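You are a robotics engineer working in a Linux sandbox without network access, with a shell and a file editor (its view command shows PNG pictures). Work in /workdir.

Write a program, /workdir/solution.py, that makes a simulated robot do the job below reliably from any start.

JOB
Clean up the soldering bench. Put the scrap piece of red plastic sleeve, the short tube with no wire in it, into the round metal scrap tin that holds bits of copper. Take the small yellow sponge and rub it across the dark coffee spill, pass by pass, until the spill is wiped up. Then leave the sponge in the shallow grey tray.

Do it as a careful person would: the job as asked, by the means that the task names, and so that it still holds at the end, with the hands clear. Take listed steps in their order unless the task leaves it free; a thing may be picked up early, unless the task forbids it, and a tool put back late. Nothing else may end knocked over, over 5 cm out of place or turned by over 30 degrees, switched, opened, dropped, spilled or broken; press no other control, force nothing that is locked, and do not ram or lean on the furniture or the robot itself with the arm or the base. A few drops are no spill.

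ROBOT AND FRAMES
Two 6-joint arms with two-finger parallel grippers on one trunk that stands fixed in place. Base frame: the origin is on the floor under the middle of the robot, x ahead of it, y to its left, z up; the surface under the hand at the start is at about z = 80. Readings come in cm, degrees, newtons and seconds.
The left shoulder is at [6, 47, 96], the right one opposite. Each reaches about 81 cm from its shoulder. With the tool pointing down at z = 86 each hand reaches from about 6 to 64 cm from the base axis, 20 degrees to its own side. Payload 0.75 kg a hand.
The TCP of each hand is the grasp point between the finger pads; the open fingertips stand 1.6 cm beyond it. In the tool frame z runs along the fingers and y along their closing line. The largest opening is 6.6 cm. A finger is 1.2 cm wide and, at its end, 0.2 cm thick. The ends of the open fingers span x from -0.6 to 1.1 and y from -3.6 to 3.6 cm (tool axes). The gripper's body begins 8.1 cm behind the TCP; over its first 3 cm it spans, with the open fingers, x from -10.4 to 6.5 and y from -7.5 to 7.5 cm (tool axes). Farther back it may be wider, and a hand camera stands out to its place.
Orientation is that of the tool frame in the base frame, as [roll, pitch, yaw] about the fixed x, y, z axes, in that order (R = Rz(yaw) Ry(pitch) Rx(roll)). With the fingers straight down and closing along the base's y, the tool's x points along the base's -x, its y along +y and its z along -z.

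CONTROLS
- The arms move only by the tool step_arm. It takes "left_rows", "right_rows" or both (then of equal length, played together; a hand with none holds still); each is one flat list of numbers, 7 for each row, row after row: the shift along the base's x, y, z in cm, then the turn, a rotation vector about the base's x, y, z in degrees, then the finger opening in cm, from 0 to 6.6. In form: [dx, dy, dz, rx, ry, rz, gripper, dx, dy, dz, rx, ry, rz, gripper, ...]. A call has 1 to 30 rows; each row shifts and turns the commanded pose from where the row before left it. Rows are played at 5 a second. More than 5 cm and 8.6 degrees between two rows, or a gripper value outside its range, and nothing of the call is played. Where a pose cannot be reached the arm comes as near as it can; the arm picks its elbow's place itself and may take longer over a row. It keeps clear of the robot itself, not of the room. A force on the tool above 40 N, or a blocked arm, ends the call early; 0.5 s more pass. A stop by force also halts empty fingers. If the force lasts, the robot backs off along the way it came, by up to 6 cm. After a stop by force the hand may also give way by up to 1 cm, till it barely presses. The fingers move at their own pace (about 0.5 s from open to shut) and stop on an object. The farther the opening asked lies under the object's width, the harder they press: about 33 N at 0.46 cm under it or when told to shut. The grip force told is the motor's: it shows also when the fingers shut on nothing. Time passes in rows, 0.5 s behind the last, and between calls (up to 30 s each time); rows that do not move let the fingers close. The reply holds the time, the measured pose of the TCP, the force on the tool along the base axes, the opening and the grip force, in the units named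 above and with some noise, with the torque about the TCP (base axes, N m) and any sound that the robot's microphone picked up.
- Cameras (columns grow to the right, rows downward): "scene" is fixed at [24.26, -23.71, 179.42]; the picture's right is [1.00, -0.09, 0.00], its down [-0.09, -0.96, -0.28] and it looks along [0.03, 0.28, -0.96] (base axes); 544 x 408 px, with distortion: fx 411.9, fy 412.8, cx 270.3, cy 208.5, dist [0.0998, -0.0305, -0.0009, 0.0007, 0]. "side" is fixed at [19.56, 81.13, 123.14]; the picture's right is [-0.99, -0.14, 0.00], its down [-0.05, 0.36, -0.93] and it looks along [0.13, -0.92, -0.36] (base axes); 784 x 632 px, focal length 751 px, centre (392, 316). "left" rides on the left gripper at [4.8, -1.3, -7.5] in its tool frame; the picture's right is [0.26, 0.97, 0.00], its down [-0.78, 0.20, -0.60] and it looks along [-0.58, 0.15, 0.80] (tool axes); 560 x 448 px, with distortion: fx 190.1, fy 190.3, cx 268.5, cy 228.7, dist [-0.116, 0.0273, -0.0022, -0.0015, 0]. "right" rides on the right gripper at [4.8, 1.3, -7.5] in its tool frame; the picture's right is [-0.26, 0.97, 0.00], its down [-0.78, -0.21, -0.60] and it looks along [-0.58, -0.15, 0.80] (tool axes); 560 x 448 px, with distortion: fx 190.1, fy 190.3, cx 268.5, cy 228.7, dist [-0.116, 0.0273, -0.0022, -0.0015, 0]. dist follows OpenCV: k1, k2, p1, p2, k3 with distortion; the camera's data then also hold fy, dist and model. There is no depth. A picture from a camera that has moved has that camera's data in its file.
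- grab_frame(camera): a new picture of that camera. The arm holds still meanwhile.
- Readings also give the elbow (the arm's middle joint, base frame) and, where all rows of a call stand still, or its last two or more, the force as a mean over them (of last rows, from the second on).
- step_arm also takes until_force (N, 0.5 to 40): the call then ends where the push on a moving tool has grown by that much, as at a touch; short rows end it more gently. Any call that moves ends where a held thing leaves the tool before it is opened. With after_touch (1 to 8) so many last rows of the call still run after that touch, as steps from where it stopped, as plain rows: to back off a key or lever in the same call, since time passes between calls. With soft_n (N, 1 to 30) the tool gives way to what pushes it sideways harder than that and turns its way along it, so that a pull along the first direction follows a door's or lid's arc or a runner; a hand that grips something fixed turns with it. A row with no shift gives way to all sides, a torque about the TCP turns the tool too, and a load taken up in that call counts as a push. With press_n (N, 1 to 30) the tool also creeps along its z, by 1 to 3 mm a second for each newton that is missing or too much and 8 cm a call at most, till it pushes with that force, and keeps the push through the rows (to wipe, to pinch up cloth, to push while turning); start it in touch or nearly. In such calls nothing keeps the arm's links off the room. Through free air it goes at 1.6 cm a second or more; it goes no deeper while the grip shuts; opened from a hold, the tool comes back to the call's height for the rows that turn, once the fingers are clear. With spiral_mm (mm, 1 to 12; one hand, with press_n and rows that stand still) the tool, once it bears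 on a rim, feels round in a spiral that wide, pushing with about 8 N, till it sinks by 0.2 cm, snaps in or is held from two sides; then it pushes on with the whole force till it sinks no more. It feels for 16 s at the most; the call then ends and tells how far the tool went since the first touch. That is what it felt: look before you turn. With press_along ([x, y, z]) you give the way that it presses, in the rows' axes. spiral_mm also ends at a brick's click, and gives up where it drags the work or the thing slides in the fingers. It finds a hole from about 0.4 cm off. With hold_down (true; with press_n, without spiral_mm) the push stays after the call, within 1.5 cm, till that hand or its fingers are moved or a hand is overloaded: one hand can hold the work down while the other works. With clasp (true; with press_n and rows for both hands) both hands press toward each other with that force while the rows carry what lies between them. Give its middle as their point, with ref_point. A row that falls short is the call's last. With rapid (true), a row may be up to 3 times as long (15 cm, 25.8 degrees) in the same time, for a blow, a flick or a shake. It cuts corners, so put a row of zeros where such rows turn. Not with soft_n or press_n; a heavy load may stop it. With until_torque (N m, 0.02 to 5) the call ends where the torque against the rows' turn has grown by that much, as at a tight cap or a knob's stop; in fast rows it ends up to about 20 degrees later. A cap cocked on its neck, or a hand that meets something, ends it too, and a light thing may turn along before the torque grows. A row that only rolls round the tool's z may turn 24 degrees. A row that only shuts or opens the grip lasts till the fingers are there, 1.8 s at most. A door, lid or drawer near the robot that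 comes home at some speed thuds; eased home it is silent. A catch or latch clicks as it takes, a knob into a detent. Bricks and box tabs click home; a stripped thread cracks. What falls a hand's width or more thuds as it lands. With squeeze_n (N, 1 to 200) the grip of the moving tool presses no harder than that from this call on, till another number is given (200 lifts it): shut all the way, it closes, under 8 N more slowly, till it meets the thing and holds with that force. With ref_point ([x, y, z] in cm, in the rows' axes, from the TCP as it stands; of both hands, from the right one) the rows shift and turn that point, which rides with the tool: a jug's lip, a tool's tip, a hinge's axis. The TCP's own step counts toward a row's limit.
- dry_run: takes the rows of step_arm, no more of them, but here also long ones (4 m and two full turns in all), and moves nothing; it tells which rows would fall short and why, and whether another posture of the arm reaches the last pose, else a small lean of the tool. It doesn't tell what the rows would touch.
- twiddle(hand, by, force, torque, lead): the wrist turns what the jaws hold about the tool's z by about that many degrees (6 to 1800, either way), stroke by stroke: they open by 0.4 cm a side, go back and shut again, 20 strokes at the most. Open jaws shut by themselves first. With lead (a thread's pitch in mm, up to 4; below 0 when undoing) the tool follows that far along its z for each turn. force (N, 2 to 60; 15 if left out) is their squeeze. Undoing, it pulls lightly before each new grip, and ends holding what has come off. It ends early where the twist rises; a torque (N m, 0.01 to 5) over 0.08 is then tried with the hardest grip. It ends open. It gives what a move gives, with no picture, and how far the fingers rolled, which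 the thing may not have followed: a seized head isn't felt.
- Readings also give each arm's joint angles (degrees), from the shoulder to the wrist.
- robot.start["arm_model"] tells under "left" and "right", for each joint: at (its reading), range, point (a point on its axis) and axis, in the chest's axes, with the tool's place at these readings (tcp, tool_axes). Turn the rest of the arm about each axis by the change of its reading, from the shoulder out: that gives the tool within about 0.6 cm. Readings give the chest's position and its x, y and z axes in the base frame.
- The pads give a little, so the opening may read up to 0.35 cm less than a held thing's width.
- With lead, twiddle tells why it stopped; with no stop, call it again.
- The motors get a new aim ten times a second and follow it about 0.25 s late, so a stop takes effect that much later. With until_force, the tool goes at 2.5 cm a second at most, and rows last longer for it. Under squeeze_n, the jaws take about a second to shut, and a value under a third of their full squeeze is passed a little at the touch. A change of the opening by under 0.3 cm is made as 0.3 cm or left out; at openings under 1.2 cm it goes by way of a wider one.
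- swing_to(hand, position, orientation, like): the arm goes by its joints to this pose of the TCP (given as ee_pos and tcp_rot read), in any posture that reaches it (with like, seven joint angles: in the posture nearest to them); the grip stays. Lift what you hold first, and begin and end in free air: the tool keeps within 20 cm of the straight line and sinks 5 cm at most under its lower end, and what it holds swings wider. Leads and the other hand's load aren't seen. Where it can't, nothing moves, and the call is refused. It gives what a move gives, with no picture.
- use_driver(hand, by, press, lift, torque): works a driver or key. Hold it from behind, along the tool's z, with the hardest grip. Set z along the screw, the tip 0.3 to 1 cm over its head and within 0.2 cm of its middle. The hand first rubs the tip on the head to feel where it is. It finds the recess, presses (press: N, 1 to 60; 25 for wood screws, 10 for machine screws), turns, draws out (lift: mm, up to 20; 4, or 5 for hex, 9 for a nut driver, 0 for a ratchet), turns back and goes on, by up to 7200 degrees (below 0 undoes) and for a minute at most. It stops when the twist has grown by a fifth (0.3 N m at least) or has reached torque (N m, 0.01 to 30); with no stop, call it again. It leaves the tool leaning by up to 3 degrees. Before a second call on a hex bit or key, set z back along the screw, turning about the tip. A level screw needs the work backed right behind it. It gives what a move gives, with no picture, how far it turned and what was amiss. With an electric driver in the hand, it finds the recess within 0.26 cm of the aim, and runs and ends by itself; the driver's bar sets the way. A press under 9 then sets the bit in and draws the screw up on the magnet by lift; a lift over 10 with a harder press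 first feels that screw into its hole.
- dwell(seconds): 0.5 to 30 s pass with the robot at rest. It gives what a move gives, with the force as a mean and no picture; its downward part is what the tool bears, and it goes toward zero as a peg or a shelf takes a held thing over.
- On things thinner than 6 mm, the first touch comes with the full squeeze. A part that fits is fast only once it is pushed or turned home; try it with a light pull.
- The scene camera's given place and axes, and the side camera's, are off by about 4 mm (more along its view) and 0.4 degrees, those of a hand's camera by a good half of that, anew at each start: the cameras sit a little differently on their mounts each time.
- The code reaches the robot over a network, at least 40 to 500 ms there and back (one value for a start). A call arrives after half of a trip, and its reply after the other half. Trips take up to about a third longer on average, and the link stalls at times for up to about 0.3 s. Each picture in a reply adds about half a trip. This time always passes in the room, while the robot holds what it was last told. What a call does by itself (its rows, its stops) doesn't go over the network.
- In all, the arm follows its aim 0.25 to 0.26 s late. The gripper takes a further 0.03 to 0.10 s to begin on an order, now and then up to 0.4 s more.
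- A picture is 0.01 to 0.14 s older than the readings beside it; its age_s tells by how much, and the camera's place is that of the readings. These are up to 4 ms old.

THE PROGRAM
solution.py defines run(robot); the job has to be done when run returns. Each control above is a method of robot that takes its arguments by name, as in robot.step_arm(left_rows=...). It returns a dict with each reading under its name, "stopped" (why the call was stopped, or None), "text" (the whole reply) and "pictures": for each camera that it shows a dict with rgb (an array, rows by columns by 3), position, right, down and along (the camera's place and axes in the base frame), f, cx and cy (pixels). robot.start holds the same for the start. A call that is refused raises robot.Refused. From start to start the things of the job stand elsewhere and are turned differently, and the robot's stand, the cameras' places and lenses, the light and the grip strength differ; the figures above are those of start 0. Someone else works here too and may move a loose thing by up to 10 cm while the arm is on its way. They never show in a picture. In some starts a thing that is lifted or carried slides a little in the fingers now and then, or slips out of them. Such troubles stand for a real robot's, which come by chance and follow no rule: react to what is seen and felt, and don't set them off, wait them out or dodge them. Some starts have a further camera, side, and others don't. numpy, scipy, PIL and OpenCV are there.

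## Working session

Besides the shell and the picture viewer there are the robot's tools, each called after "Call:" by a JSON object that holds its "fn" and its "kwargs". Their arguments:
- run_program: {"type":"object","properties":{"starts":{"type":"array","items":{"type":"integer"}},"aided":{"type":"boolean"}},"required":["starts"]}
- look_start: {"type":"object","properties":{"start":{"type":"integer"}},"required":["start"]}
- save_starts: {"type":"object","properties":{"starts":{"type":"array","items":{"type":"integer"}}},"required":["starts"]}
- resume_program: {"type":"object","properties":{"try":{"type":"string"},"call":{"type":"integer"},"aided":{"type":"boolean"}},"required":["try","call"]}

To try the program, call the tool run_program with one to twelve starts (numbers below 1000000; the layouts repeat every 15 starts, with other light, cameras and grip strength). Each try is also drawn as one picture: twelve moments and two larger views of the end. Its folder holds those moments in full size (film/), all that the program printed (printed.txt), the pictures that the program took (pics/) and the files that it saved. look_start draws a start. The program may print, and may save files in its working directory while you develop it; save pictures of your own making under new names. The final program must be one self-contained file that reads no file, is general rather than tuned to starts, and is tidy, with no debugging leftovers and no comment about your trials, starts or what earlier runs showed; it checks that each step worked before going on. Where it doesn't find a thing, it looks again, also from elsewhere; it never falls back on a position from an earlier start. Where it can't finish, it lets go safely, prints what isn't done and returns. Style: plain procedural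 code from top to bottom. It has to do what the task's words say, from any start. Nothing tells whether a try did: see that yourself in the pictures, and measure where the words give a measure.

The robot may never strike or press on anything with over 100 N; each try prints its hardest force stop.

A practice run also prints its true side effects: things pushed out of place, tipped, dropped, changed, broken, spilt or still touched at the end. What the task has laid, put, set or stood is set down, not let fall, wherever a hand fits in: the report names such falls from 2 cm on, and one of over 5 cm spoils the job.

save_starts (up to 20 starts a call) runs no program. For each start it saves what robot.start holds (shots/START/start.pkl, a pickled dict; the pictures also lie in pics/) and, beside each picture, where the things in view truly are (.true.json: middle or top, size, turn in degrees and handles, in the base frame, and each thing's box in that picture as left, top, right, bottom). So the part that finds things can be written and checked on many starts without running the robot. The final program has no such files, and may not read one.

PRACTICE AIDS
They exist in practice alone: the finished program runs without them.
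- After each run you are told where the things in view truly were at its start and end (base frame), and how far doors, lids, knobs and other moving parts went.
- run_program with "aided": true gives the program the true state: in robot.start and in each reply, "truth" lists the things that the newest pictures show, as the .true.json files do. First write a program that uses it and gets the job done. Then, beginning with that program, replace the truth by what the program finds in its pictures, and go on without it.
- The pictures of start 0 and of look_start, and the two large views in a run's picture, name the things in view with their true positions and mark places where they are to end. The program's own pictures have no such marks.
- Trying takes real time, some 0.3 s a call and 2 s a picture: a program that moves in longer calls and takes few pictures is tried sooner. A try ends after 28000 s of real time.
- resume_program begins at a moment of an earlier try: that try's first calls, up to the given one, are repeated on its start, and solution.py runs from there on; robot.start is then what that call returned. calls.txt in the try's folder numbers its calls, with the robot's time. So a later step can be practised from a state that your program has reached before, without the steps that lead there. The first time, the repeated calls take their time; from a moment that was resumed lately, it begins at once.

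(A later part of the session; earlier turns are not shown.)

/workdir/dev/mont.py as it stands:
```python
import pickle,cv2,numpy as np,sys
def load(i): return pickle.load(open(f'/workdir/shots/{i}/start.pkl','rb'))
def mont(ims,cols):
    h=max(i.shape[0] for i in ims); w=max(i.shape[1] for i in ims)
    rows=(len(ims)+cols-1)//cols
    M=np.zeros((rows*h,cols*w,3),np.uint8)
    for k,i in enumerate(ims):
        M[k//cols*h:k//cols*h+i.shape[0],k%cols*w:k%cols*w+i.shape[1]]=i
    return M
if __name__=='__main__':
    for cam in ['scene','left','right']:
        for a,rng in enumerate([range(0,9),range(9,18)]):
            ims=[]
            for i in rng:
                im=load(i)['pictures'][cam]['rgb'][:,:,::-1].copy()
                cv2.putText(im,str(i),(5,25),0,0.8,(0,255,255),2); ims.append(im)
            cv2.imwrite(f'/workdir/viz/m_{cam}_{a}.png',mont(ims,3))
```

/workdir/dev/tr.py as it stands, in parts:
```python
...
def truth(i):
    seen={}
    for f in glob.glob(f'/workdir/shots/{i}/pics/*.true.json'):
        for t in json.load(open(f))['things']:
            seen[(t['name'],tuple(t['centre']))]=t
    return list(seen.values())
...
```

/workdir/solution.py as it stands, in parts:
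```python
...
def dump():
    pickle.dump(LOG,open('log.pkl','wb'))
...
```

```bash
cd /workdir; cat > dev/p1_head.py <<'E'
"""Clean the soldering bench: sleeve into the scrap tin, wipe the spill, sponge into the tray.

Lengths are in cm and angles in degrees, in the base frame. A hand's place is the
point between its fingertips.
"""
import cv2
import numpy as np
from scipy.spatial.transform import Rotation

BENCH_Z = 80.0
BENCH_AREA = ((16.0, 70.0), (-56.0, 56.0))
SLEEVE_LENGTH, SLEEVE_WIDTH = 6.0, 1.4
SPONGE_LENGTH, SPONGE_WIDTH, SPONGE_HEIGHT = 5.7, 4.3, 1.8
TIN_RADIUS, TIN_RIM_Z = 4.5, 85.0
TRAY_LENGTH, TRAY_WIDTH, TRAY_RIM_Z = 19.0, 13.0, 84.0
E
cat > dev/p2_see.py <<'E'


# ---------------------------------------------------------------- seeing

def unit(angle):
    return np.array([np.cos(np.radians(angle)), np.sin(np.radians(angle))])


def wrap(angle, period):
    return (angle + period / 2) % period - period / 2


def around(centre, half):
    return (centre[0] - half, centre[0] + half), (centre[1] - half, centre[1] + half)


def top_view(picture, area, z, cell=0.1):
    """Redraw a picture as the level z looks from above, and sort its cells by colour."""
    x, y = np.meshgrid(np.arange(*area[0], cell), np.arange(*area[1], cell), indexing="ij")
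    rays = np.stack([x, y, np.full_like(x, z)], -1) - picture["position"]
    depth = rays @ picture["along"]
    a = rays @ picture["right"] / np.maximum(depth, 0.1)
    b = rays @ picture["down"] / np.maximum(depth, 0.1)
    k1, k2, p1, p2, k3 = picture.get("dist", np.zeros(5))
    r2 = a * a + b * b
    gain = 1 + r2 * (k1 + r2 * (k2 + r2 * k3))
    u = picture["cx"] + picture["f"] * (a * gain + 2 * p1 * a * b + p2 * (r2 + 2 * a * a))
    v = picture["cy"] + picture.get("fy", picture["f"]) * (b * gain + p1 * (r2 + 2 * b * b) + 2 * p2 * a * b)
    rows, columns = picture["rgb"].shape[:2]
    steep = np.hypot(rays[..., 0], rays[..., 1]) < -1.3 * rays[..., 2]
    seen = steep & (depth > 0.1) & (r2 < 4) & (u >= 0) & (u <= columns - 1) & (v >= 0) & (v <= rows - 1)
    smooth = cv2.GaussianBlur(picture["rgb"].astype(np.float32), (0, 0), 0.6)
    rgb = cv2.remap(smooth, np.where(seen, u, -9).astype(np.float32),
                    np.where(seen, v, -9).astype(np.float32), cv2.INTER_LINEAR)
    hue, saturation, value = cv2.split(cv2.cvtColor(rgb, cv2.COLOR_RGB2HSV))
    bench = seen & (hue > 95) & (hue < 178) & (saturation > 0.15) & (value > 12)
    light = float(np.median(value[bench])) if bench.any() else 90.0
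    return {
        "xy": np.stack([x, y], -1), "cell": cell, "rgb": rgb, "seen": seen, "bench": bench,
        "red": ((hue < 11) | (hue > 345)) & (saturation > 0.5) & (value > 0.3 * light),
        "copper": (hue > 11) & (hue < 28) & (saturation > 0.4) & (value > 0.3 * light),
        "yellow": (hue > 36) & (hue < 68) & (saturation > 0.33) & (value > light),
        "grey": (saturation < 0.22) & (value > 0.55 * light),
        "dark": seen & (value < 0.55 * light),
        "brown": (hue > 5) & (hue < 85) & (saturation > 0.15) & (value < 1.3 * light),
    }


def morph(view, mask, operation, width):
    size = 2 * int(round(width / view["cell"] / 2)) + 1
    disc = cv2.getStructuringElement(cv2.MORPH_ELLIPSE, (size, size))
    return cv2.morphologyEx(mask.astype(np.uint8), operation, disc) > 0


def blobs(view, mask, least_area):
    """The patches of a mask, each with the rectangle that has the same spread."""
    count, labels, stats, _ = cv2.connectedComponentsWithStats(mask.astype(np.uint8))
    found = []
    for label in range(1, count):
        area = stats[label, cv2.CC_STAT_AREA] * view["cell"] ** 2
        if area < least_area:
            continue
        patch = labels == label
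        points = view["xy"][patch]
        spread, axes = np.linalg.eigh(np.cov(points.T))
        width, length = np.sqrt(12 * np.abs(spread))
        border = morph(view, patch, cv2.MORPH_DILATE, 1.8) & ~morph(view, patch, cv2.MORPH_DILATE, 0.8)
        found.append({"centre": points.mean(0), "angle": np.degrees(np.arctan2(axes[1, 1], axes[0, 1])),
                      "length": length, "width": width, "area": area, "patch": patch, "points": points,
                      "free": view["bench"][border].mean() if border.any() else 0.0})
    return found


def outline_scores(view, distance):
    """For every cell, the share of an outline round it that has bench outside and none inside."""
    band = np.where(np.abs(distance) < 0.5, np.clip(distance / 0.1, -1, 1), 0).astype(np.float32)
    band = np.where(band > 0, band / band[band > 0].sum(), -band / band[band < 0].sum())
    image = np.where(view["seen"], view["bench"], 0.5).astype(np.float32)
    return cv2.filter2D(image, -1, band, borderType=cv2.BORDER_REPLICATE)


def kernel_grid(view, half):
    steps = np.arange(-round(half / view["cell"]), round(half / view["cell"]) + 1) * view["cell"]
    return np.stack(np.meshgrid(steps, steps, indexing="ij"), -1)


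def share_within(view, mask, inside):
    return cv2.filter2D(mask.astype(np.float32), -1, (inside / inside.sum()).astype(np.float32))


def find_sleeve(picture, area):
    """The short thick red tube; the red leads are longer and half as thick."""
    view = top_view(picture, area, BENCH_Z + SLEEVE_WIDTH / 2)
    tubes = [b for b in blobs(view, morph(view, view["red"], cv2.MORPH_OPEN, 0.4), 4.0)
             if 4.6 < b["length"] < 8.0 and 1.05 < b["width"] < 2.4]
    return min(tubes, key=lambda b: abs(b["length"] - SLEEVE_LENGTH) - b["free"], default=None)


def find_sponge(picture, area):
    view = top_view(picture, area, BENCH_Z + 0.75 * SPONGE_HEIGHT)
    pads = [b for b in blobs(view, morph(view, view["yellow"], cv2.MORPH_OPEN, 1.4), 9.0)
            if 4.5 < b["length"] < 8.5 and b["width"] < 7.0 and b["area"] > 0.88 * b["length"] * b["width"]]
    sponge = min(pads, key=lambda b: abs(b["area"] - SPONGE_LENGTH * SPONGE_WIDTH), default=None)
    if sponge:
        _, (first, second), angle = cv2.minAreaRect(sponge["points"].astype(np.float32))
        sponge["angle"] = angle if first > second else angle + 90
    return sponge


def find_tin(picture, area):
    """The round rim that has copper inside it."""
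    view = top_view(picture, area, TIN_RIM_Z)
    radius = np.linalg.norm(kernel_grid(view, TIN_RADIUS + 1.2), axis=-1)
    inside = radius < TIN_RADIUS - 0.5
    likely = (share_within(view, view["copper"], inside) > 0.008) \
        & (share_within(view, view["bench"] | view["yellow"], inside) < 0.15)
    scores = np.max([outline_scores(view, radius - r) for r in TIN_RADIUS + np.arange(-0.4, 0.45, 0.1)], 0)
    best = np.unravel_index(np.argmax(scores * likely), scores.shape)
    if not likely[best] or scores[best] < 0.3:
        return None
    return {"centre": view["xy"][best], "score": scores[best]}


def find_tray(picture, area):
    """The grey rectangle of the tray's size."""
    view = top_view(picture, area, TRAY_RIM_Z, cell=0.2)
    grid = kernel_grid(view, 0.5 * np.hypot(TRAY_LENGTH, TRAY_WIDTH) + 1.5)
    tray = {"score": 0.25}
    for angle in range(0, 180, 3):
        distance = np.maximum(np.abs(grid @ unit(angle)) - TRAY_LENGTH / 2,
                              np.abs(grid @ unit(angle + 90)) - TRAY_WIDTH / 2)
        likely = (share_within(view, view["grey"], distance < -0.5) > 0.3) \
            & (share_within(view, view["bench"], distance < -0.5) < 0.08)
        scores = likely * np.max([outline_scores(view, distance - extra) for extra in (-0.3, 0.0, 0.3)], 0)
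        best = np.unravel_index(np.argmax(scores), scores.shape)
        if scores[best] > tray["score"]:
            tray = {"centre": view["xy"][best], "angle": angle, "score": scores[best]}
    return tray if "centre" in tray else None


def find_spill(picture, area):
    """The largest dark brown patch that lies in the open on the bench."""
    view = top_view(picture, area, BENCH_Z)
    wet = morph(view, (view["dark"] & ~view["bench"]) | view["brown"], cv2.MORPH_OPEN, 0.4)
    wet = morph(view, morph(view, wet, cv2.MORPH_CLOSE, 0.8), cv2.MORPH_OPEN, 1.2)
    stains = [b for b in blobs(view, wet, 8.0)
              if b["length"] < 18 and b["free"] > 0.7 and view["brown"][b["patch"]].mean() > 0.5
              and view["dark"][b["patch"]].mean() > 0.3 and view["copper"][b["patch"]].mean() < 0.1]
    return max(stains, key=lambda b: b["area"], default=None)
E
cat > dev/t_see.py <<'E'
import sys,time; sys.path.insert(0,'dev')
from mont import *; from tr import truth
exec(open('dev/p1_head.py').read()+open('dev/p2_see.py').read())
cam=sys.argv[1]
for i in range(int(sys.argv[2]),int(sys.argv[3])):
    s=load(i); T={t['name']:t for t in truth(i)}
    p=s['pictures'][cam]
    tr={'sleeve':T['insulating sleeve']['centre'][:2],'tin':T['scrap tin']['centre'][:2],'sponge':T['tip sponge']['centre'][:2],'tray':T['cooling tray']['centre'][:2],'spill':np.array(T['tip sponge']['centre'][:2])+[-18,-16]}
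    out=f'{i:2d}'
    for k,f in dict(sleeve=find_sleeve,tin=find_tin,sponge=find_sponge,tray=find_tray,spill=find_spill).items():
        t0=time.time(); b=f(p,BENCH_AREA)
        if b is None: out+=f' |{k} --'; continue
        e=b['centre']-tr[k]
        out+=f' |{k} {e[0]:.1f},{e[1]:.1f}'+(' !!!' if np.hypot(*e)>3 else '')
        if 'score' in b: out+=' s%.2f'%b['score']
        else: out+=' %.1fx%.1f'%(b['length'],b['width'])
    print(out)
E
time python3 dev/t_see.py scene 0 60
```

```text
 0 |sleeve 0.2,-1.1 5.9x1.5 |tin 0.1,-0.9 s0.69 |sponge 0.1,-1.3 6.5x5.0 |tray -0.6,-1.6 s0.57 |spill --
 1 |sleeve 0.1,-0.5 5.7x1.8 |tin 0.3,-0.3 s0.79 |sponge 0.2,-0.9 6.5x4.7 |tray 0.2,-1.0 s0.76 |spill 0.2,0.4 6.9x5.4
 2 |sleeve 0.2,0.4 5.7x1.6 |tin 0.1,0.5 s0.87 |sponge 0.0,0.2 6.2x4.7 |tray -0.0,0.2 s0.61 |spill 0.1,1.3 7.0x5.5
 3 |sleeve 0.5,-0.2 5.9x1.6 |tin 0.4,-0.1 s0.85 |sponge 0.4,-0.5 6.5x4.7 |tray 0.4,-0.4 s0.43 |spill 0.4,0.7 6.8x5.3
 4 |sleeve -0.2,0.2 5.9x1.6 |tin -0.1,0.3 s0.69 |sponge -0.3,-0.1 6.7x4.9 |tray -0.4,-0.6 s0.64 |spill --
 5 |sleeve 0.5,-0.1 5.7x1.5 |tin 6.5,-0.4 !!! s0.41 |sponge 0.5,0.0 6.3x4.8 |tray 0.2,0.0 s0.87 |spill 0.5,1.0 7.0x5.5
 6 |sleeve -0.7,0.2 6.1x1.6 |tin -0.7,0.3 s0.92 |sponge -0.7,0.1 6.4x4.7 |tray -0.6,0.0 s0.70 |spill -0.7,1.2 7.1x5.6
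 7 |sleeve 0.2,0.2 5.8x1.6 |tin -0.1,0.5 s0.46 |sponge 0.2,-0.1 6.1x4.8 |tray 0.4,0.2 s0.46 |spill --
 8 |sleeve -1.5,-0.3 6.0x1.6 |tin -1.5,-0.3 s0.89 |sponge -1.2,-0.2 6.4x4.7 |tray -1.2,-0.2 s0.58 |spill -1.5,0.9 7.1x5.6
 9 |sleeve -0.4,-0.1 5.2x1.6 |tin -0.5,0.0 s0.51 |sponge -0.5,-0.6 6.4x5.2 |tray -1.6,-0.8 s0.72 |spill --
10 |sleeve -0.2,0.2 5.7x1.4 |tin -0.2,0.3 s0.93 |sponge -0.2,-0.2 6.5x5.0 |tray 0.4,-0.4 s0.33 |spill --
11 |sleeve -0.8,0.3 5.9x1.5 |tin -0.6,0.5 s0.90 |sponge -1.0,-0.1 6.5x4.8 |tray -0.8,-0.4 s0.74 |spill -0.7,1.1 6.9x5.4
12 |sleeve -0.3,0.0 5.9x1.6 |tin -0.3,0.0 s0.94 |sponge -0.7,-0.2 5.9x5.2 |tray -0.6,-0.2 s0.87 |spill -0.3,0.9 7.1x5.5
13 |sleeve -0.1,0.7 6.0x1.4 |tin -0.3,0.7 s0.87 |sponge -0.4,0.6 6.1x5.2 |tray -0.2,0.4 s0.59 |spill -0.1,1.6 6.9x5.3
14 |sleeve -- |tin -0.2,0.6 s0.82 |sponge 0.1,0.4 6.5x5.3 |tray -1.4,0.4 s0.57 |spill 0.0,1.6 6.8x5.5
15 |sleeve 0.1,1.1 5.9x1.6 |tin 0.0,1.2 s0.95 |sponge 0.4,1.1 6.7x4.9 |tray -0.0,0.8 s0.52 |spill --
16 |sleeve -0.2,-1.0 4.7x1.5 |tin 0.0,-0.4 s0.80 |sponge -0.1,-0.6 6.8x5.1 |tray -4.6,1.0 !!! s0.47 |spill --
17 |sleeve 0.4,-0.4 5.9x1.6 |tin 0.3,-0.5 s0.91 |sponge 0.5,-0.5 6.3x4.7 |tray 0.6,-0.4 s0.71 |spill 0.4,0.6 7.1x5.6
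18 |sleeve 0.0,0.0 5.6x1.6 |tin 0.1,0.0 s0.63 |sponge -0.2,-0.2 6.3x4.8 |tray -0.2,-0.2 s0.69 |spill -0.1,0.9 6.8x5.4
19 |sleeve -0.4,-0.3 5.8x1.6 |tin -0.3,-0.3 s0.67 |sponge -0.4,-0.4 6.2x4.7 |tray -0.6,-0.4 s0.49 |spill -0.4,0.6 7.1x5.6
20 |sleeve -0.8,-0.9 5.9x1.5 |tin -0.8,-0.9 s0.94 |sponge -1.0,-0.9 6.4x4.7 |tray -1.0,-1.2 s0.70 |spill -0.9,0.1 7.1x5.6
21 |sleeve 0.7,1.1 6.0x1.6 |tin 0.7,1.3 s0.89 |sponge 0.4,1.0 6.3x4.8 |tray 0.2,0.8 s0.46 |spill 0.6,2.0 7.0x5.5
22 |sleeve 0.3,0.1 5.9x1.5 |tin 0.3,0.2 s0.81 |sponge 0.0,-0.1 6.3x4.7 |tray -0.0,-0.4 s0.78 |spill 0.2,1.0 7.2x5.7
23 |sleeve -0.8,-0.2 5.7x1.7 |tin -0.8,-0.2 s0.68 |sponge -0.8,-0.3 6.2x4.7 |tray -0.8,-0.2 s0.77 |spill --
24 |sleeve -0.0,0.1 5.8x1.5 |tin -0.1,0.3 s0.42 |sponge -0.4,0.1 6.3x4.9 |tray -1.4,-0.2 s0.49 |spill -0.1,1.1 7.1x5.7
25 |sleeve 0.4,-1.4 5.9x1.5 |tin 0.5,-1.3 s0.73 |sponge 0.3,-1.3 6.2x4.8 |tray 0.2,-1.4 s0.72 |spill --
26 |sleeve 0.0,-0.6 5.8x1.5 |tin 0.2,-0.6 s0.92 |sponge -0.2,-0.7 6.6x4.9 |tray -0.4,-1.4 s0.63 |spill --
27 |sleeve 0.2,1.1 6.0x1.5 |tin 0.3,1.1 s0.65 |sponge 0.2,1.0 6.1x5.1 |tray 0.4,0.8 s0.57 |spill 0.3,2.0 7.1x5.5
28 |sleeve 0.2,0.3 5.7x1.5 |tin 0.0,0.4 s0.90 |sponge -0.1,-0.7 5.0x4.1 |tray -1.8,-0.2 s0.57 |spill -0.1,1.1 7.0x5.5
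29 |sleeve 0.4,0.1 5.9x1.7 |tin 0.3,0.2 s0.66 |sponge 0.3,0.2 6.2x5.2 |tray -1.2,0.2 s0.42 |spill 0.4,1.2 6.8x5.5
30 |sleeve -0.1,0.1 6.0x1.6 |tin -0.1,0.0 s0.71 |sponge 0.1,0.1 6.3x4.7 |tray -0.0,0.0 s0.47 |spill 0.0,1.2 7.3x5.8
31 |sleeve 0.5,0.5 5.9x1.6 |tin 0.7,0.5 s0.82 |sponge 0.3,0.5 6.5x4.6 |tray 0.4,0.2 s0.71 |spill --
32 |sleeve -0.2,0.5 6.0x1.6 |tin -0.2,0.4 s0.95 |sponge -0.3,0.6 6.2x4.7 |tray -0.4,0.6 s0.84 |spill -0.4,1.5 7.2x5.7
33 |sleeve -0.3,0.0 6.0x1.5 |tin -0.5,0.1 s0.66 |sponge -0.3,0.0 6.5x5.1 |tray -1.2,-0.2 s0.49 |spill --
34 |sleeve -0.2,-0.1 5.8x1.6 |tin 0.0,0.0 s0.74 |sponge -0.2,-0.1 6.3x4.7 |tray -0.2,-0.2 s0.62 |spill -0.2,0.9 6.9x5.4
35 |sleeve -0.3,1.1 5.9x1.5 |tin -0.3,1.2 s0.93 |sponge -0.5,0.8 6.6x4.9 |tray -0.6,0.4 s0.68 |spill --
36 |sleeve 2.1,-0.6 6.0x1.7 |tin 2.1,-0.5 s0.57 |sponge 2.0,-0.5 6.2x4.7 |tray 1.8,-0.4 s0.75 |spill --
37 |sleeve -0.1,-0.9 5.9x1.6 |tin 0.1,-0.9 s0.79 |sponge -0.2,-0.8 6.2x4.6 |tray -0.6,-1.0 s0.73 |spill -0.1,0.1 7.1x5.7
38 |sleeve 0.2,-0.0 5.8x1.7 |tin 0.2,0.0 s0.91 |sponge 0.2,-0.2 6.3x4.7 |tray 0.4,-0.2 s0.63 |spill 0.2,1.0 7.0x5.5
39 |sleeve -1.7,0.7 4.7x1.6 |tin -1.3,0.4 s0.67 |sponge -1.3,0.2 6.2x4.7 |tray -1.4,0.2 s0.49 |spill -1.2,1.3 7.2x5.7
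40 |sleeve 0.9,0.2 6.0x1.5 |tin 1.0,0.4 s0.80 |sponge 0.7,0.1 6.1x4.6 |tray 1.2,0.0 s0.72 |spill 0.8,1.2 7.2x5.6
41 |sleeve -0.4,-0.6 5.9x1.6 |tin -0.3,-0.6 s0.88 |sponge -0.5,-0.7 6.2x4.6 |tray -0.2,-0.8 s0.67 |spill -0.5,0.3 7.1x5.6
42 |sleeve 0.4,-0.4 5.8x1.7 |tin 0.5,-0.4 s0.69 |sponge 0.4,-0.3 6.3x4.7 |tray 0.4,-0.4 s0.71 |spill 0.3,0.6 7.1x5.5
43 |sleeve -0.1,0.1 6.2x1.6 |tin -0.1,0.2 s0.85 |sponge -0.2,0.1 6.4x5.4 |tray -0.2,-0.2 s0.65 |spill 0.0,1.1 7.0x5.4
44 |sleeve -0.0,0.7 6.1x1.5 |tin 0.1,0.7 s0.92 |sponge -0.4,-0.2 5.2x4.3 |tray -0.4,0.4 s0.83 |spill -0.0,1.6 6.8x5.4
45 |sleeve 0.2,-0.3 5.7x1.7 |tin 0.3,-0.3 s0.82 |sponge -0.0,-0.6 6.4x4.8 |tray 0.4,-0.8 s0.59 |spill 0.2,0.5 7.0x5.5
46 |sleeve 0.1,0.1 6.1x1.5 |tin 0.1,0.1 s0.78 |sponge -0.0,-0.1 6.4x4.8 |tray -0.2,-0.4 s0.56 |spill 0.0,1.0 7.1x5.6
47 |sleeve -0.3,0.8 5.8x1.6 |tin -0.3,0.8 s0.64 |sponge -0.2,0.4 6.1x4.7 |tray -0.4,0.6 s0.67 |spill -0.2,1.6 6.9x5.3
48 |sleeve -0.8,0.4 5.9x1.5 |tin -0.9,0.4 s0.90 |sponge -0.8,0.6 6.4x4.6 |tray -0.8,0.6 s0.74 |spill -1.0,1.6 7.0x5.6
49 |sleeve 0.7,0.3 5.9x1.5 |tin 0.6,0.2 s0.77 |sponge 0.6,-0.6 5.5x4.4 |tray 0.2,0.2 s0.65 |spill 0.7,1.3 6.9x5.4
50 |sleeve -0.1,0.1 6.0x1.6 |tin 0.0,0.1 s0.87 |sponge -0.2,0.2 6.3x4.7 |tray -0.0,0.2 s0.66 |spill -0.2,1.2 7.0x5.4
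51 |sleeve 0.4,-0.5 5.9x1.6 |tin 0.7,-0.7 s0.35 |sponge 0.2,-0.5 6.2x4.8 |tray -0.0,-0.6 s0.55 |spill --
52 |sleeve -0.3,0.3 5.8x1.7 |tin -0.5,0.2 s0.75 |sponge -0.1,0.1 6.3x4.7 |tray -0.2,0.2 s0.87 |spill -0.3,1.2 7.1x5.6
53 |sleeve 0.6,0.5 5.7x1.7 |tin 0.8,0.6 s0.91 |sponge 0.4,0.2 6.2x4.6 |tray 0.8,0.0 s0.59 |spill 0.6,1.3 7.1x5.6
54 |sleeve 0.1,-0.6 5.7x1.6 |tin 0.0,-0.7 s0.92 |sponge 0.3,-0.8 6.0x4.6 |tray 0.6,-0.8 s0.66 |spill 0.2,0.3 7.2x5.7
55 |sleeve -- |tin -0.1,-0.6 s0.91 |sponge -0.0,-0.8 6.4x4.8 |tray -0.2,-0.8 s0.77 |spill -0.0,0.4 7.0x5.5
56 |sleeve 0.5,0.8 5.9x1.5 |tin 0.5,0.8 s0.55 |sponge 0.3,1.0 5.9x4.8 |tray -1.0,0.8 s0.59 |spill --
57 |sleeve 0.3,0.4 5.8x1.5 |tin 0.2,0.5 s0.55 |sponge 0.4,0.3 6.2x4.7 |tray 0.2,0.4 s0.66 |spill --
58 |sleeve -0.3,0.3 5.9x1.3 |tin -0.4,0.3 s0.87 |sponge -0.8,-0.3 5.2x4.7 |tray -0.8,0.0 s0.73 |spill -0.5,1.2 7.0x5.4
59 |sleeve -0.4,0.2 6.0x1.5 |tin -0.4,0.2 s0.90 |sponge -0.4,0.1 6.5x4.8 |tray -0.6,0.0 s0.51 |spill --
real	2m23.221s
user	2m19.302s
sys	0m3.688s
```

```bash
cd /workdir; python3 - <<'E'
s=open('dev/p2_see.py').read()
s=s.replace('''    smooth = cv2.GaussianBlur(''','''    clear = seen & (rays @ picture.get("behind_fingers", picture["along"]) > 0)
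    smooth = cv2.GaussianBlur(''')
s=s.replace('''"rgb": rgb, "seen": seen, "bench": bench,''','''"rgb": rgb, "clear": clear, "bench": bench,''')
s=s.replace('''np.where(view["seen"], view["bench"], 0.5)''','''np.where(view["clear"], view["bench"], 0.5)''')
old=s[s.index('def outline_scores'):s.index('def kernel_grid')]
new='''def outline_scores(view, distance):
    """For every cell, the share of an outline round it that has bench outside and none inside."""
    band = np.where(np.abs(distance) < 0.5, np.clip(distance / 0.1, -1, 1), 0).astype(np.float32)
    band = np.where(band > 0, band / band[band > 0].sum(), -band / band[band < 0].sum())
    image = np.where(view["clear"], view["bench"], 0.5).astype(np.float32)
    return cv2.filter2D(image, -1, band, borderType=cv2.BORDER_REPLICATE)


'''
s=s.replace(old,new)
s=s.replace('''share_within(view, view["copper"], inside) > 0.008''','''share_within(view, view["copper"] | view["red"], inside) > 0.008''')
s=s.replace('''    return {"centre": view["xy"][best], "score": scores[best]}
''','''    centre = view["xy"][best]
    red = view["red"] & (np.linalg.norm(view["xy"] - centre, axis=-1) < TIN_RADIUS)
    return {"centre": centre, "score": scores[best], "red_area": red.sum() * view["cell"] ** 2}
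''')
s+='''

def spill_remains(picture, spill):
    """The points round a spill that are browner or darker than the bench, or None if it is hidden."""
    view = top_view(picture, around(spill["centre"], spill["length"] / 2 + 6), BENCH_Z)
    was_wet = np.zeros_like(view["bench"])
    cells = np.round((spill["points"] - view["xy"][0, 0]) / view["cell"]).astype(int)
    was_wet[tuple(np.clip(cells, 0, np.array(was_wet.shape) - 1).T)] = True
    visible = view["clear"] & ~morph(view, view["yellow"], cv2.MORPH_DILATE, 2.0)
    visible = morph(view, visible, cv2.MORPH_ERODE, 0.6)
    if visible[was_wet].mean() < 0.95:
        return None
    logs = np.log(cv2.GaussianBlur(view["rgb"], (0, 0), 1.5) + 2)
    tint = logs[..., 0] - logs[..., 2]
    place = (view["xy"] - spill["centre"]) / 10
    trend = np.dstack([np.ones_like(tint), place, place ** 2, place.prod(-1)])
    bench = visible & view["bench"]
    tint = tint - trend @ np.linalg.lstsq(trend[bench], tint[bench], rcond=None)[0]
    shade = logs[..., 1] - trend @ np.linalg.lstsq(trend[bench], logs[bench, 1], rcond=None)[0]
    stained = visible & morph(view, was_wet, cv2.MORPH_DILATE, 4.0) & ((tint > 0.07) | (shade < -0.3))
    return view["xy"][morph(view, stained, cv2.MORPH_OPEN, 0.2)]
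'''
open('dev/p2_see.py','w').write(s)
E
cat >> dev/p1_head.py <<'E'

SHOULDERS = {"left": np.array([6.0, 47.0, 96.0]), "right": np.array([6.0, -47.0, 96.0])}
PARKING = {"left": (25.0, 52.0, 106.0), "right": (25.0, -52.0, 106.0)}
TCP_TO_TIPS, WRIST_TO_TIPS, WRIST_REACH = 1.6, 21.6, 56.5
FULL_OPENING = 6.6
TRAVEL_Z, CARRY_Z = 94.0, 88.0
TRIES = 6
E
cat > dev/p3_move.py <<'E'


# ---------------------------------------------------------------- moving

def tips(bot, hand):
    """The measured place and attitude of a hand."""
    attitude = Rotation.from_euler("xyz", bot["readings"][hand + "_tcp_rot"], degrees=True)
    return bot["readings"][hand + "_ee_pos"] + attitude.apply([0, 0, TCP_TO_TIPS]), attitude


def height(bot, hand):
    return tips(bot, hand)[0][2]


def pointing(yaw, pitch=0.0):
    """Fingers down and closing across the direction yaw, with the tips leaning that way by pitch."""
    return Rotation.from_euler("xyz", [180, pitch, 180 + yaw], degrees=True)


def bearing(hand, place):
    return np.degrees(np.arctan2(place[1] - SHOULDERS[hand][1], place[0] - SHOULDERS[hand][0]))


def lean_to_reach(hand, place, attitude):
    """The least outward lean that keeps the elbow bent at a place, and the attitude with it."""
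    axis = np.append(unit(bearing(hand, place) - 90), 0)
    for lean in range(60):
        leaning = Rotation.from_rotvec(lean * axis, degrees=True) * attitude
        if np.linalg.norm(place - leaning.apply([0, 0, WRIST_TO_TIPS]) - SHOULDERS[hand]) < WRIST_REACH:
            break
    return lean, leaning


def shift(bot, hand, by, turn=(0, 0, 0), pace=1.0, rest=0, **options):
    """Shift and turn the TCP at pace cm a row, then rest for some rows. False if it was stopped."""
    count = int(np.ceil(max(np.linalg.norm(by) / pace, np.linalg.norm(turn) / 6.0)))
    motion = [np.append(by, turn) / count for _ in range(count)] + [np.zeros(6)] * rest
    for first in range(0, len(motion), 30):
        rows = [float(n) for row in motion[first:first + 30] for n in (*row, bot["opening"][hand])]
        bot["readings"] = bot["robot"].step_arm(**{hand + "_rows": rows}, **options)
        if bot["readings"]["stopped"]:
            return False
    return True


def steer(bot, hand, place, attitude, pace=1.0, gain=1.0):
    """One move from the measured pose toward a pose; gain damps all of it but the height."""
    now, facing = tips(bot, hand)
    wanted = lean_to_reach(hand, place, attitude)[1]
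    by = place - now - (wanted.apply([0, 0, TCP_TO_TIPS]) - facing.apply([0, 0, TCP_TO_TIPS]))
    turn = (wanted * facing.inv()).as_rotvec(degrees=True)
    return shift(bot, hand, by * [gain, gain, 1], turn * gain, pace)


def grip(bot, hand, opening, rest=3, **options):
    bot["opening"][hand] = opening
    shift(bot, hand, np.zeros(3), rest=rest, **options)


def rise(bot, hand, z):
    """Go straight up to at least the height z."""
    start, attitude = tips(bot, hand)
    for _ in range(5):
        if height(bot, hand) > z - 0.4:
            break
        steer(bot, hand, np.array([*start[:2], z + 0.4]), attitude, pace=1.5, gain=0.7)


def travel(bot, hand, place, attitude, pace=3.0):
    """Go up first, then across to a place. False if the hand was stopped on the way."""
    place = np.array(place, float)
    rise(bot, hand, min(place[2], TRAVEL_Z))
    while True:
        facing = tips(bot, hand)[1]
        turn = (attitude * facing.inv()).as_rotvec(degrees=True)
        if np.linalg.norm(turn) < 120:
            break
        here = tips(bot, hand)[0]
        if not steer(bot, hand, here, pointing(bearing(hand, here)), pace):
            return False
        break
    for _ in range(3):
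        if np.linalg.norm(place - tips(bot, hand)[0]) < 1.2 and _:
            break
        if not steer(bot, hand, place, attitude, pace):
            return False
    return True


def lower(bot, hand, centre, z, attitude):
    """Come down to the height z while centring on a point. False if something is in the way."""
    stalled = 0.0
    while stalled < 4.0:
        before = height(bot, hand)
        if before < z + 0.15:
            return True
        drop = before - z if before - z < 1.3 else min(0.6 * (before - z), 4.0)
        if not steer(bot, hand, np.array([*centre, before - drop]), attitude, gain=0.7):
            return False
        stalled = max(stalled + drop - (before - height(bot, hand)), 0.0)
    return False


def feel_down(bot, hand, lowest):
    """Go on down in small steps till the hand no longer follows; return its height there."""
    heights = [height(bot, hand)]
    while heights[-1] > lowest and shift(bot, hand, [0, 0, -0.2]):
        heights.append(height(bot, hand))
        if len(heights) > 3 and heights[-3] - heights[-1] < 0.12:
            shift(bot, hand, [0, 0, 0.8])
            break
    return heights[-1]


def park(bot, hand):
    if np.linalg.norm(tips(bot, hand)[0] - PARKING[hand]) > 4:
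        travel(bot, hand, PARKING[hand], pointing(0))


def nearest_hand(*places):
    return min(SHOULDERS, key=lambda h: max(np.linalg.norm(p - SHOULDERS[h][:2]) for p in places))


# ---------------------------------------------------------------- looking

def photograph(bot, camera):
    """A new picture; that of a hand also tells on which side of it the fingers hide nothing."""
    picture = dict(bot["robot"].grab_frame(camera=camera)["pictures"][camera])
    if camera in SHOULDERS:
        place, attitude = tips(bot, camera)
        edge = place + attitude.apply([0.9, 0, 0]) - picture["position"]
        picture["behind_fingers"] = np.cross(attitude.apply([0, 1, 0]), edge)
    return picture


def overviews(bot):
    """Pictures of the bench: from the scene camera with the arms aside, then from the hands."""
    for hand in SHOULDERS:
        park(bot, hand)
    yield photograph(bot, "scene")
    yield photograph(bot, "scene")
    for hand, side in (("right", -1), ("left", 1)):
        for x, y in ((36, 36), (36, 20), (36, 4), (50, 8), (50, 24), (50, 40)):
            travel(bot, hand, (x, side * y, 102), pointing(0))
            yield photograph(bot, hand)
        park(bot, hand)


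def survey(bot, *finders):
    """What each finder finds on the bench, or None for it."""
    found = [None] * len(finders)
    for picture in overviews(bot):
        found = [thing or finder(picture, BENCH_AREA) for thing, finder in zip(found, finders)]
        if all(found):
            break
    for hand in SHOULDERS:
        park(bot, hand)
    return found


def held_offset(bot, hand, picture, hold):
    """How far ahead of the fingertips the middle of the held thing is, or None if it is gone."""
    place = tips(bot, hand)[0]
    view = top_view(picture, around(place, 7), place[2] - hold["overhang"])
    ahead = (view["xy"] - place[:2]) @ unit(hold["yaw"])
    aside = (view["xy"] - place[:2]) @ unit(hold["yaw"] + 90)
    for strip in blobs(view, view[hold["colour"]] & (np.abs(aside) < 0.6), 0.5):
        reach = ahead[strip["patch"]]
        if reach.max() > -0.8 and bot["readings"][hand + "_gripper_force"] > 0.8:
            return reach.min() + hold["length"] / 2
    return None
E
cat > dev/p4_job.py <<'E'


# ---------------------------------------------------------------- taking things

def grasp_attitude(hand, centre, yaw, least_pitch):
    """Lean about the closing line as far as the reach asks, and sideways only if that is not enough."""
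    place = np.array([*centre, BENCH_Z + 1])
    choices = [(pitch, *lean_to_reach(hand, place, pointing(yaw, pitch)))
               for pitch in range(least_pitch, 31)]
    return min(choices, key=lambda choice: choice[0] + 3 * choice[1])[2]


def straddle(bot, hand, finder, thing, least_pitch):
    """Bring the open fingers down on both sides of a thing, looking at it again at each height.

    Returns the thing as last seen with the hand's yaw and attitude, or None if it was lost.
    """
    for _ in range(3):
        outward = bearing(hand, thing["centre"])
        yaw = outward + wrap(thing["angle"] - outward, 180)
        attitude = grasp_attitude(hand, thing["centre"], yaw, least_pitch)
        if not travel(bot, hand, (*thing["centre"], TRAVEL_Z), attitude):
            return None
        for next_z in (BENCH_Z + 7, BENCH_Z + 3.5, BENCH_Z + 1.4):
            last, thing = thing, finder(photograph(bot, hand), around(thing["centre"], 15))
            if thing is None:
                return None
            twist = wrap(thing["angle"] - yaw, 180)
            leeway = 0.25 * (height(bot, hand) - BENCH_Z)
            if np.linalg.norm(thing["centre"] - last["centre"]) > leeway or abs(twist) > 20:
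                break
            yaw += twist
            attitude = grasp_attitude(hand, thing["centre"], yaw, least_pitch)
            if not lower(bot, hand, thing["centre"], next_z, attitude):
                return None
        else:
            return thing, yaw, attitude
    return None


def level(hold, yaw):
    """The attitude in which the held thing lies as it lay on the bench, but along yaw."""
    return Rotation.from_euler("z", yaw, degrees=True) * hold["tilt"]


def carry(bot, hand, hold, centre, z, yaw):
    hold["yaw"] = yaw
    return travel(bot, hand, (*centre, z), level(hold, yaw), pace=2.0)


def let_go(bot, hand, hold):
    grip(bot, hand, hold["release"], squeeze_n=200)
    rise(bot, hand, TRAVEL_Z)


def put_back(bot, hand, hold):
    """Set whatever is still in the hand down where it was taken from."""
    if bot["readings"][hand + "_opening"] > 0.5:
        carry(bot, hand, hold, hold["origin"], CARRY_Z, hold["origin_yaw"])
        if lower(bot, hand, hold["origin"], BENCH_Z + 1.6, level(hold, hold["yaw"])):
            feel_down(bot, hand, BENCH_Z - 0.5)
    let_go(bot, hand, hold)


def new_hold(thing, yaw, attitude, **facts):
    tilt = Rotation.from_euler("z", -yaw, degrees=True) * attitude
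    return {"origin": thing["centre"], "origin_yaw": yaw, "yaw": yaw, "tilt": tilt, **facts}


def take_sleeve(bot, hand, sleeve):
    """Pinch the sleeve off the bench. Returns the hold on it, or None."""
    bot["opening"][hand] = 3.4
    reached = straddle(bot, hand, find_sleeve, sleeve, least_pitch=0)
    if reached is None:
        return None
    hold = new_hold(*reached, colour="red", length=SLEEVE_LENGTH, overhang=0.0, release=2.3)
    feel_down(bot, hand, BENCH_Z - 1.0)
    grip(bot, hand, 0.0, rest=6, squeeze_n=12)
    if 0.8 < bot["readings"][hand + "_opening"] < 2.0:
        rise(bot, hand, CARRY_Z)
        if bot["readings"][hand + "_opening"] > 0.5:
            return hold
    let_go(bot, hand, hold)
    return None


def take_sponge(bot, hand, sponge):
    """Take the sponge so that it stays flat and stands out below the fingertips."""
    bot["opening"][hand] = FULL_OPENING
    reached = straddle(bot, hand, find_sponge, sponge, least_pitch=15)
    if reached is None:
        return None
    hold = new_hold(*reached, colour="yellow", length=SPONGE_LENGTH, overhang=0.6, release=5.8)
    bench = feel_down(bot, hand, BENCH_Z - 1.0)
    rise(bot, hand, bench + 2.0)
    lower(bot, hand, hold["origin"], bench + hold["overhang"], level(hold, hold["yaw"]))
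    grip(bot, hand, 0.6 * SPONGE_WIDTH, rest=4, squeeze_n=200)
    rise(bot, hand, CARRY_Z)
    if held_offset(bot, hand, photograph(bot, hand), hold) is not None:
        return hold
    let_go(bot, hand, hold)
    return None


# ---------------------------------------------------------------- the sleeve

def set_in_tin(bot, hand, hold, tin):
    """Carry the sleeve over the tin, centre it by sight and lower it till it rests inside."""
    aim = tin["centre"]
    for _ in range(4):
        if not carry(bot, hand, hold, aim, CARRY_Z + 1.5, bearing(hand, aim)):
            return False
        for next_z in (TIN_RIM_Z + 1.5, BENCH_Z + 2.8):
            picture = photograph(bot, hand)
            offset = held_offset(bot, hand, picture, hold)
            tin = find_tin(picture, around(aim, 16))
            if offset is None or tin is None:
                return False
            last, aim = aim, tin["centre"] - offset * unit(hold["yaw"])
            if np.linalg.norm(aim - last) > (2.5 if next_z > TIN_RIM_Z else 0.9):
                break
            if not lower(bot, hand, aim, next_z, level(hold, hold["yaw"])):
                break
        else:
            feel_down(bot, hand, BENCH_Z)
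            return True
    return False


def scrap_sleeve(bot):
    """Put the sleeve into the tin. True once it is seen to lie there."""
    for tries_left in range(TRIES, -1, -1):
        tin, = survey(bot, find_tin)
        if tin and tin["red_area"] > 2.0:
            return True
        sleeve, = survey(bot, find_sleeve)
        if not (tin and sleeve and tries_left):
            return False
        hand = nearest_hand(sleeve["centre"], tin["centre"])
        hold = take_sleeve(bot, hand, sleeve)
        if hold and set_in_tin(bot, hand, hold, tin):
            let_go(bot, hand, hold)
        elif hold:
            put_back(bot, hand, hold)


# ---------------------------------------------------------------- the spill and the sponge

def wipe_lanes(points, yaw):
    """The ends of overlapping passes along the closing line that cover the points with a margin."""
    ahead, aside = points @ unit(yaw), points @ unit(yaw + 90)
    half = max(np.ptp(ahead) / 2 - 1.5, 0.8)
    lanes = (ahead.min() + ahead.max()) / 2 + np.linspace(half, -half, 1 + int(np.ceil(half / 1.1)))
    return [[lane * unit(yaw) + end * unit(yaw + 90) for end in (aside.min() - 1.8, aside.max() + 1.8)]
            for lane in lanes]


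def wipe_yaw(hand, hold, points, neighbours):
    """The way to hold the sponge that is within reach and keeps the fingers off the neighbours."""
    def cost(yaw):
        ends = np.concatenate(wipe_lanes(points, yaw))
        lean = max(lean_to_reach(hand, np.array([*end, BENCH_Z]), level(hold, yaw))[0] for end in ends)
        axes = np.array([unit(yaw), unit(yaw + 90)]).T
        low, high = (ends @ axes).min(0) - (3.0, 4.5), (ends @ axes).max(0) + (3.0, 4.5)
        gaps = [np.linalg.norm(np.clip(centre @ axes, low, high) - centre @ axes) - radius
                for centre, radius in neighbours]
        return lean + 10 * max(2.5 - min(gaps, default=9), 0) + abs(yaw - outward) / 30

    outward = bearing(hand, points.mean(0))
    return min(outward + np.arange(-75, 76, 15), key=cost)


def rub(bot, hand, hold, lanes):
    """Press the sponge on the bench and rub it twice to and fro along each lane."""
    here = lanes[0][0]
    if not (carry(bot, hand, hold, here, BENCH_Z + 6.5, hold["yaw"])
            and lower(bot, hand, here, BENCH_Z + 1.6, level(hold, hold["yaw"]))):
        return
    bench = feel_down(bot, hand, BENCH_Z - 1.0)
    for start, end in lanes:
        for there in (start, end, start, end, start):
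            if there is here:
                continue
            sink = np.clip(bench + 0.2 - height(bot, hand), -0.4, 0.1)
            if not shift(bot, hand, [*(there - here), sink]):
                return
            here = there


def wipe_spill(bot, hand, hold, spill, neighbours):
    """Rub and look in turn. True once a look shows no spill after rubbing."""
    points = None
    for _ in range(4):
        outward = bearing(hand, spill["centre"])
        if not carry(bot, hand, hold, spill["centre"], BENCH_Z + 12, outward):
            return False
        picture = photograph(bot, hand)
        offset = held_offset(bot, hand, picture, hold)
        if offset is None:
            return False
        if points is None:
            spill = find_spill(picture, around(spill["centre"], 10)) or spill
            points = spill["points"]
        else:
            points = spill_remains(picture, spill)
            if points is None:
                points = spill["points"]
            elif len(points) < 5:
                return True
        hold["yaw"] = wipe_yaw(hand, hold, points, neighbours)
        rub(bot, hand, hold, wipe_lanes(points - offset * unit(hold["yaw"]), hold["yaw"]))
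    return False


def set_in_tray(bot, hand, hold, tray):
    """Carry the sponge over the tray, centre it by sight and lower it till it rests there."""
    for _ in range(3):
        last = tray["centre"]
        hold["yaw"] = bearing(hand, last)
        if not travel(bot, hand, (*last, TRAY_RIM_Z + 8), pointing(hold["yaw"]), pace=2.0):
            return False
        picture = photograph(bot, hand)
        offset = held_offset(bot, hand, picture, hold)
        tray = find_tray(picture, around(last, 24))
        if offset is None or tray is None:
            return False
        if np.linalg.norm(tray["centre"] - last) < 3.0:
            aim = tray["centre"] - offset * unit(hold["yaw"])
            if not lower(bot, hand, aim, TRAY_RIM_Z - 0.3, level(hold, hold["yaw"])):
                return False
            feel_down(bot, hand, BENCH_Z)
            return True
    return False


def lies_in(tray, thing):
    away = thing["centre"] - tray["centre"]
    return (abs(away @ unit(tray["angle"])) < TRAY_LENGTH / 2 - 2
            and abs(away @ unit(tray["angle"] + 90)) < TRAY_WIDTH / 2 - 2)


def use_sponge(bot):
    """Wipe the spill and leave the sponge in the tray. Returns whether each is seen to be done."""
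    spill, = survey(bot, find_spill)
    wiped = False
    for tries_left in range(TRIES, -1, -1):
        sponge, tray, tin = survey(bot, find_sponge, find_tray, find_tin)
        stowed = bool(sponge and tray and lies_in(tray, sponge))
        if stowed or not (spill and sponge and tray and tries_left):
            return wiped, stowed
        hand = nearest_hand(sponge["centre"], spill["centre"], tray["centre"])
        hold = take_sponge(bot, hand, sponge)
        if hold is None:
            continue
        neighbours = [(tray["centre"], TRAY_WIDTH / 2 + 1.5)] + ([(tin["centre"], TIN_RADIUS)] if tin else [])
        wiped = wiped or wipe_spill(bot, hand, hold, spill, neighbours)
        if wiped and set_in_tray(bot, hand, hold, tray):
            let_go(bot, hand, hold)
        else:
            put_back(bot, hand, hold)


def run(robot):
    bot = {"robot": robot, "readings": robot.start, "opening": dict.fromkeys(SHOULDERS, FULL_OPENING)}
    scrapped = scrap_sleeve(bot)
    wiped, stowed = use_sponge(bot)
    for done, step in ((scrapped, "the sleeve is not in the tin"), (wiped, "the spill is not wiped up"),
                       (stowed, "the sponge is not in the tray")):
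        if not done:
            print("Not done:", step)
E
cat > dev/wrap.py <<'E'


# ======== development wrapper
import pickle as _pk, inspect as _in, traceback as _tb
_LOG=[]; _OUT=open('trace.txt','w')
def _say(*a): print(*a,file=_OUT,flush=True)
def _stack(): return '>'.join(f.function for f in reversed(_in.stack()[2:]) if f.function in globals() and f.function not in('run','_run','shift') and not f.function.startswith('_'))
class _Spy:
    def __init__(s,r): s.r=r; s.start=r.start; s.Refused=r.Refused; s.n=0; s.last=r.start
    def step_arm(s,**k):
        r=s.r.step_arm(**k); s.n+=1; s.last=r
        h='left' if 'left_rows' in k else 'right'
        d=np.array(k[h+'_rows']).reshape(-1,7)
        p,_=tips({'readings':r},h)
        _say(s.n,'t%.0f'%r['clock'],_stack(),h[0],'d',d[:,:3].sum(0).round(2).tolist(),'tip',p.round(2).tolist(),r[h+'_tcp_rot'],'F',r[h+'_wrist_force'],'o',r[h+'_opening'],'g',r[h+'_gripper_force'],r['stopped'] or '', ' '.join(l for l in r['text'].split('\n') if 'sound' in l or 'hear' in l or 'short' in l or 'micro' in l))
        if r['stopped']: print('STOP',s.n,_stack(),r['stopped'][:150])
        return r
    def __getattr__(s,a):
        def f(**k):
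            r=getattr(s.r,a)(**k); s.n+=1
            if 'truth' in r:
                _say('     truth',[(t['name'].split()[-1],t['centre'],t.get('yaw'),t.get('tilt')) for t in r['truth'] if t['name'].split()[-1] in('sleeve','tin','sponge','tray')])
            return r
        return f
def _watch(name):
    f=globals()[name]
    def g(*a,**k):
        r=f(*a,**k)
        if name=='photograph':
            b=a[0]; _LOG.append(dict(tag='%d %s'%(b['robot'].n,_stack().replace('scrap_sleeve>','').replace('use_sponge>','')),cam=a[1],pic=r,readings={k:v for k,v in b['readings'].items() if k not in('pictures',)}))
            _say(b['robot'].n,'PIC',len(_LOG)-1,a[1])
        elif name=='spill_remains': _say('    ',name,None if r is None else len(r))
        elif isinstance(r,dict): _say('    ',name,{k:np.round(v,2).tolist() for k,v in r.items() if k in('centre','angle','length','width','score','red_area','free')})
        else: _say('    ',name,r)
        return r
    globals()[name]=g
for _n in ('photograph','find_sleeve','find_tin','find_sponge','find_tray','find_spill','spill_remains','held_offset','feel_down','wipe_yaw','set_in_tin','set_in_tray','wipe_spill','scrap_sleeve','use_sponge'): _watch(_n)
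_run=run
def run(robot):
    try: _run(_Spy(robot))
    finally: _pk.dump(_LOG,open('log.pkl','wb'))
E
cat > dev/build.sh <<'E'
cd /workdir
cat dev/p1_head.py dev/p2_see.py dev/p3_move.py dev/p4_job.py > dev/clean.py
if [ "$1" = final ]; then cp dev/clean.py solution.py; else cat dev/clean.py dev/wrap.py $1 > solution.py; fi
python3 -m py_compile solution.py
E
bash dev/build.sh
```

```text
(no output)
```

Call:
{"fn": "run_program", "kwargs": {"starts": [11], "aided": true}}

```text
start 11: the program ran to its end; ended at 1322 s after 1015 calls; force stops 0; side effects: none; picture: runs/009_start11/film.png
truly, at the start (base frame, cm): insulating sleeve middle [46.7, -2.0, 80.7], turned -94.0 degrees; scrap tin middle [41.2, -23.6, 82.5], turned 167.0 degrees; tip sponge middle [57.0, 24.0, 80.9]; cooling tray middle [38.0, 33.0, 83.0], turned 0.0 degrees; copper cable lug middle [41.4, -22.4, 80.9], turned 167.0 degrees; copper cable lug middle [40.9, -24.8, 80.9], turned 167.0 degrees; unstripped lead middle [56.2, -20.0, 80.8], turned -92.0 degrees; circuit board middle [57.1, -3.0, 80.7], turned -90.0 degrees; unstripped lead middle [59.9, -20.2, 80.8], turned -90.0 degrees; circuit board middle [56.9, 8.1, 80.7], turned -89.0 degrees; sample bench second drawer middle [40.2, -13.3, 66.6], slid to 0.0 (shut 0.0, open 32.0); unstripped lead middle [64.0, -20.1, 80.8], turned -89.0 degrees; stripped lead middle [64.5, -1.0, 80.8], turned -87.0 degrees; unstripped lead middle [67.9, -20.1, 80.8], turned -94.0 degrees; terminated lead middle [56.0, -40.1, 80.8], turned -90.0 degrees; terminated lead middle [60.2, -40.0, 80.8], turned -92.0 degrees
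truly, at the end (base frame, cm): insulating sleeve middle [41.6, -23.2, 82.1], turned -144.0 degrees; scrap tin middle [41.3, -23.5, 82.5], turned 166.0 degrees; tip sponge middle [57.3, 23.9, 80.9]; cooling tray middle [38.0, 33.0, 83.0], turned 0.0 degrees; long-nose pliers middle [33.8, 55.3, 80.7], turned -82.0 degrees; copper cable lug middle [40.9, -24.7, 80.9], turned 167.0 degrees; ribbon jumper middle [55.8, -59.9, 80.4], turned -91.0 degrees; copper cable lug middle [41.5, -22.4, 80.9], turned 166.0 degrees; terminated lead middle [56.0, -40.1, 80.8], turned -90.0 degrees
truly, parts that move: sample bench second drawer slides from 0 (shut) to 320 (open) mm: 0 at the start, 0 to 0 on the way, 0 at the end; soldering station temp dial turns from 0 (shut) to 140 (open) degrees: 70 at the start, 70 to 70 on the way, 70 at the end; sample bench first drawer slides from 0 (shut) to 320 (open) mm: 0 at the start, 0 to 0 on the way, 0 at the end; soldering station power switch turns from -7 (shut) to 7 (open) degrees: -7 at the start, -7 to -7 on the way, -7 at the end
STOP 267 use_sponge>take_sponge>grip stopped in row 2 (left hand): the held thing left the tool; the commanded pose is now the measured one
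STOP 454 use_sponge>take_sponge>grip stopped in row 2 (left hand): the held thing left the tool; the commanded pose is now the measured one
STOP 477 use_sponge>wipe_spill>rub stopped in row 7 (left hand): the held thing left the tool; the commanded pose is now the measured one
STOP 496 use_sponge>wipe_spill>rub stopped in row 4 (left hand): the held thing left the tool; the commanded pose is now the measured one
STOP 515 use_sponge>wipe_spill>rub stopped in row 6 (left hand): the held thing left the tool; the commanded pose is now the measured one
STOP 534 use_sponge>wipe_spill>rub stopped in row 4 (left hand): the held thing left the tool; the commanded pose is now the measured one
STOP 637 use_sponge>wipe_spill>rub stopped in row 4 (left hand): the held thing left the tool; the commanded pose is now the measured one
STOP 657 use_sponge>wipe_spill>rub stopped in row 4 (left hand): the held thing left the tool; the commanded pose is now the measured one
STOP 675 use_sponge>wipe_spill>rub stopped in row 4 (left hand): the held thing left the tool; the commanded pose is now the measured one
STOP 691 use_sponge>put_back>feel_down stopped in row 1 (left hand): the held thing left the tool; the commanded pose is now the measured one
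STOP 910 use_sponge>take_sponge>grip stopped in row 2 (left hand): the held thing left the tool; the commanded pose is now the measured one
STOP 934 use_sponge>wipe_spill>rub stopped in row 8 (left hand): the held thing left the tool; the commanded pose is now the measured one
STOP 954 use_sponge>wipe_spill>rub stopped in row 4 (left hand): the held thing left the tool; the commanded pose is now the measured one
STOP 973 use_sponge>wipe_spill>rub stopped in row 4 (left hand): the held thing left the tool; the commanded pose is now the measured one
STOP 992 use_sponge>wipe_spill>rub stopped in row 6 (left hand): the held thing left the tool; the commanded pose is now the measured one
Not done: the spill is not wiped up
Not done: the sponge is not in the tray
```

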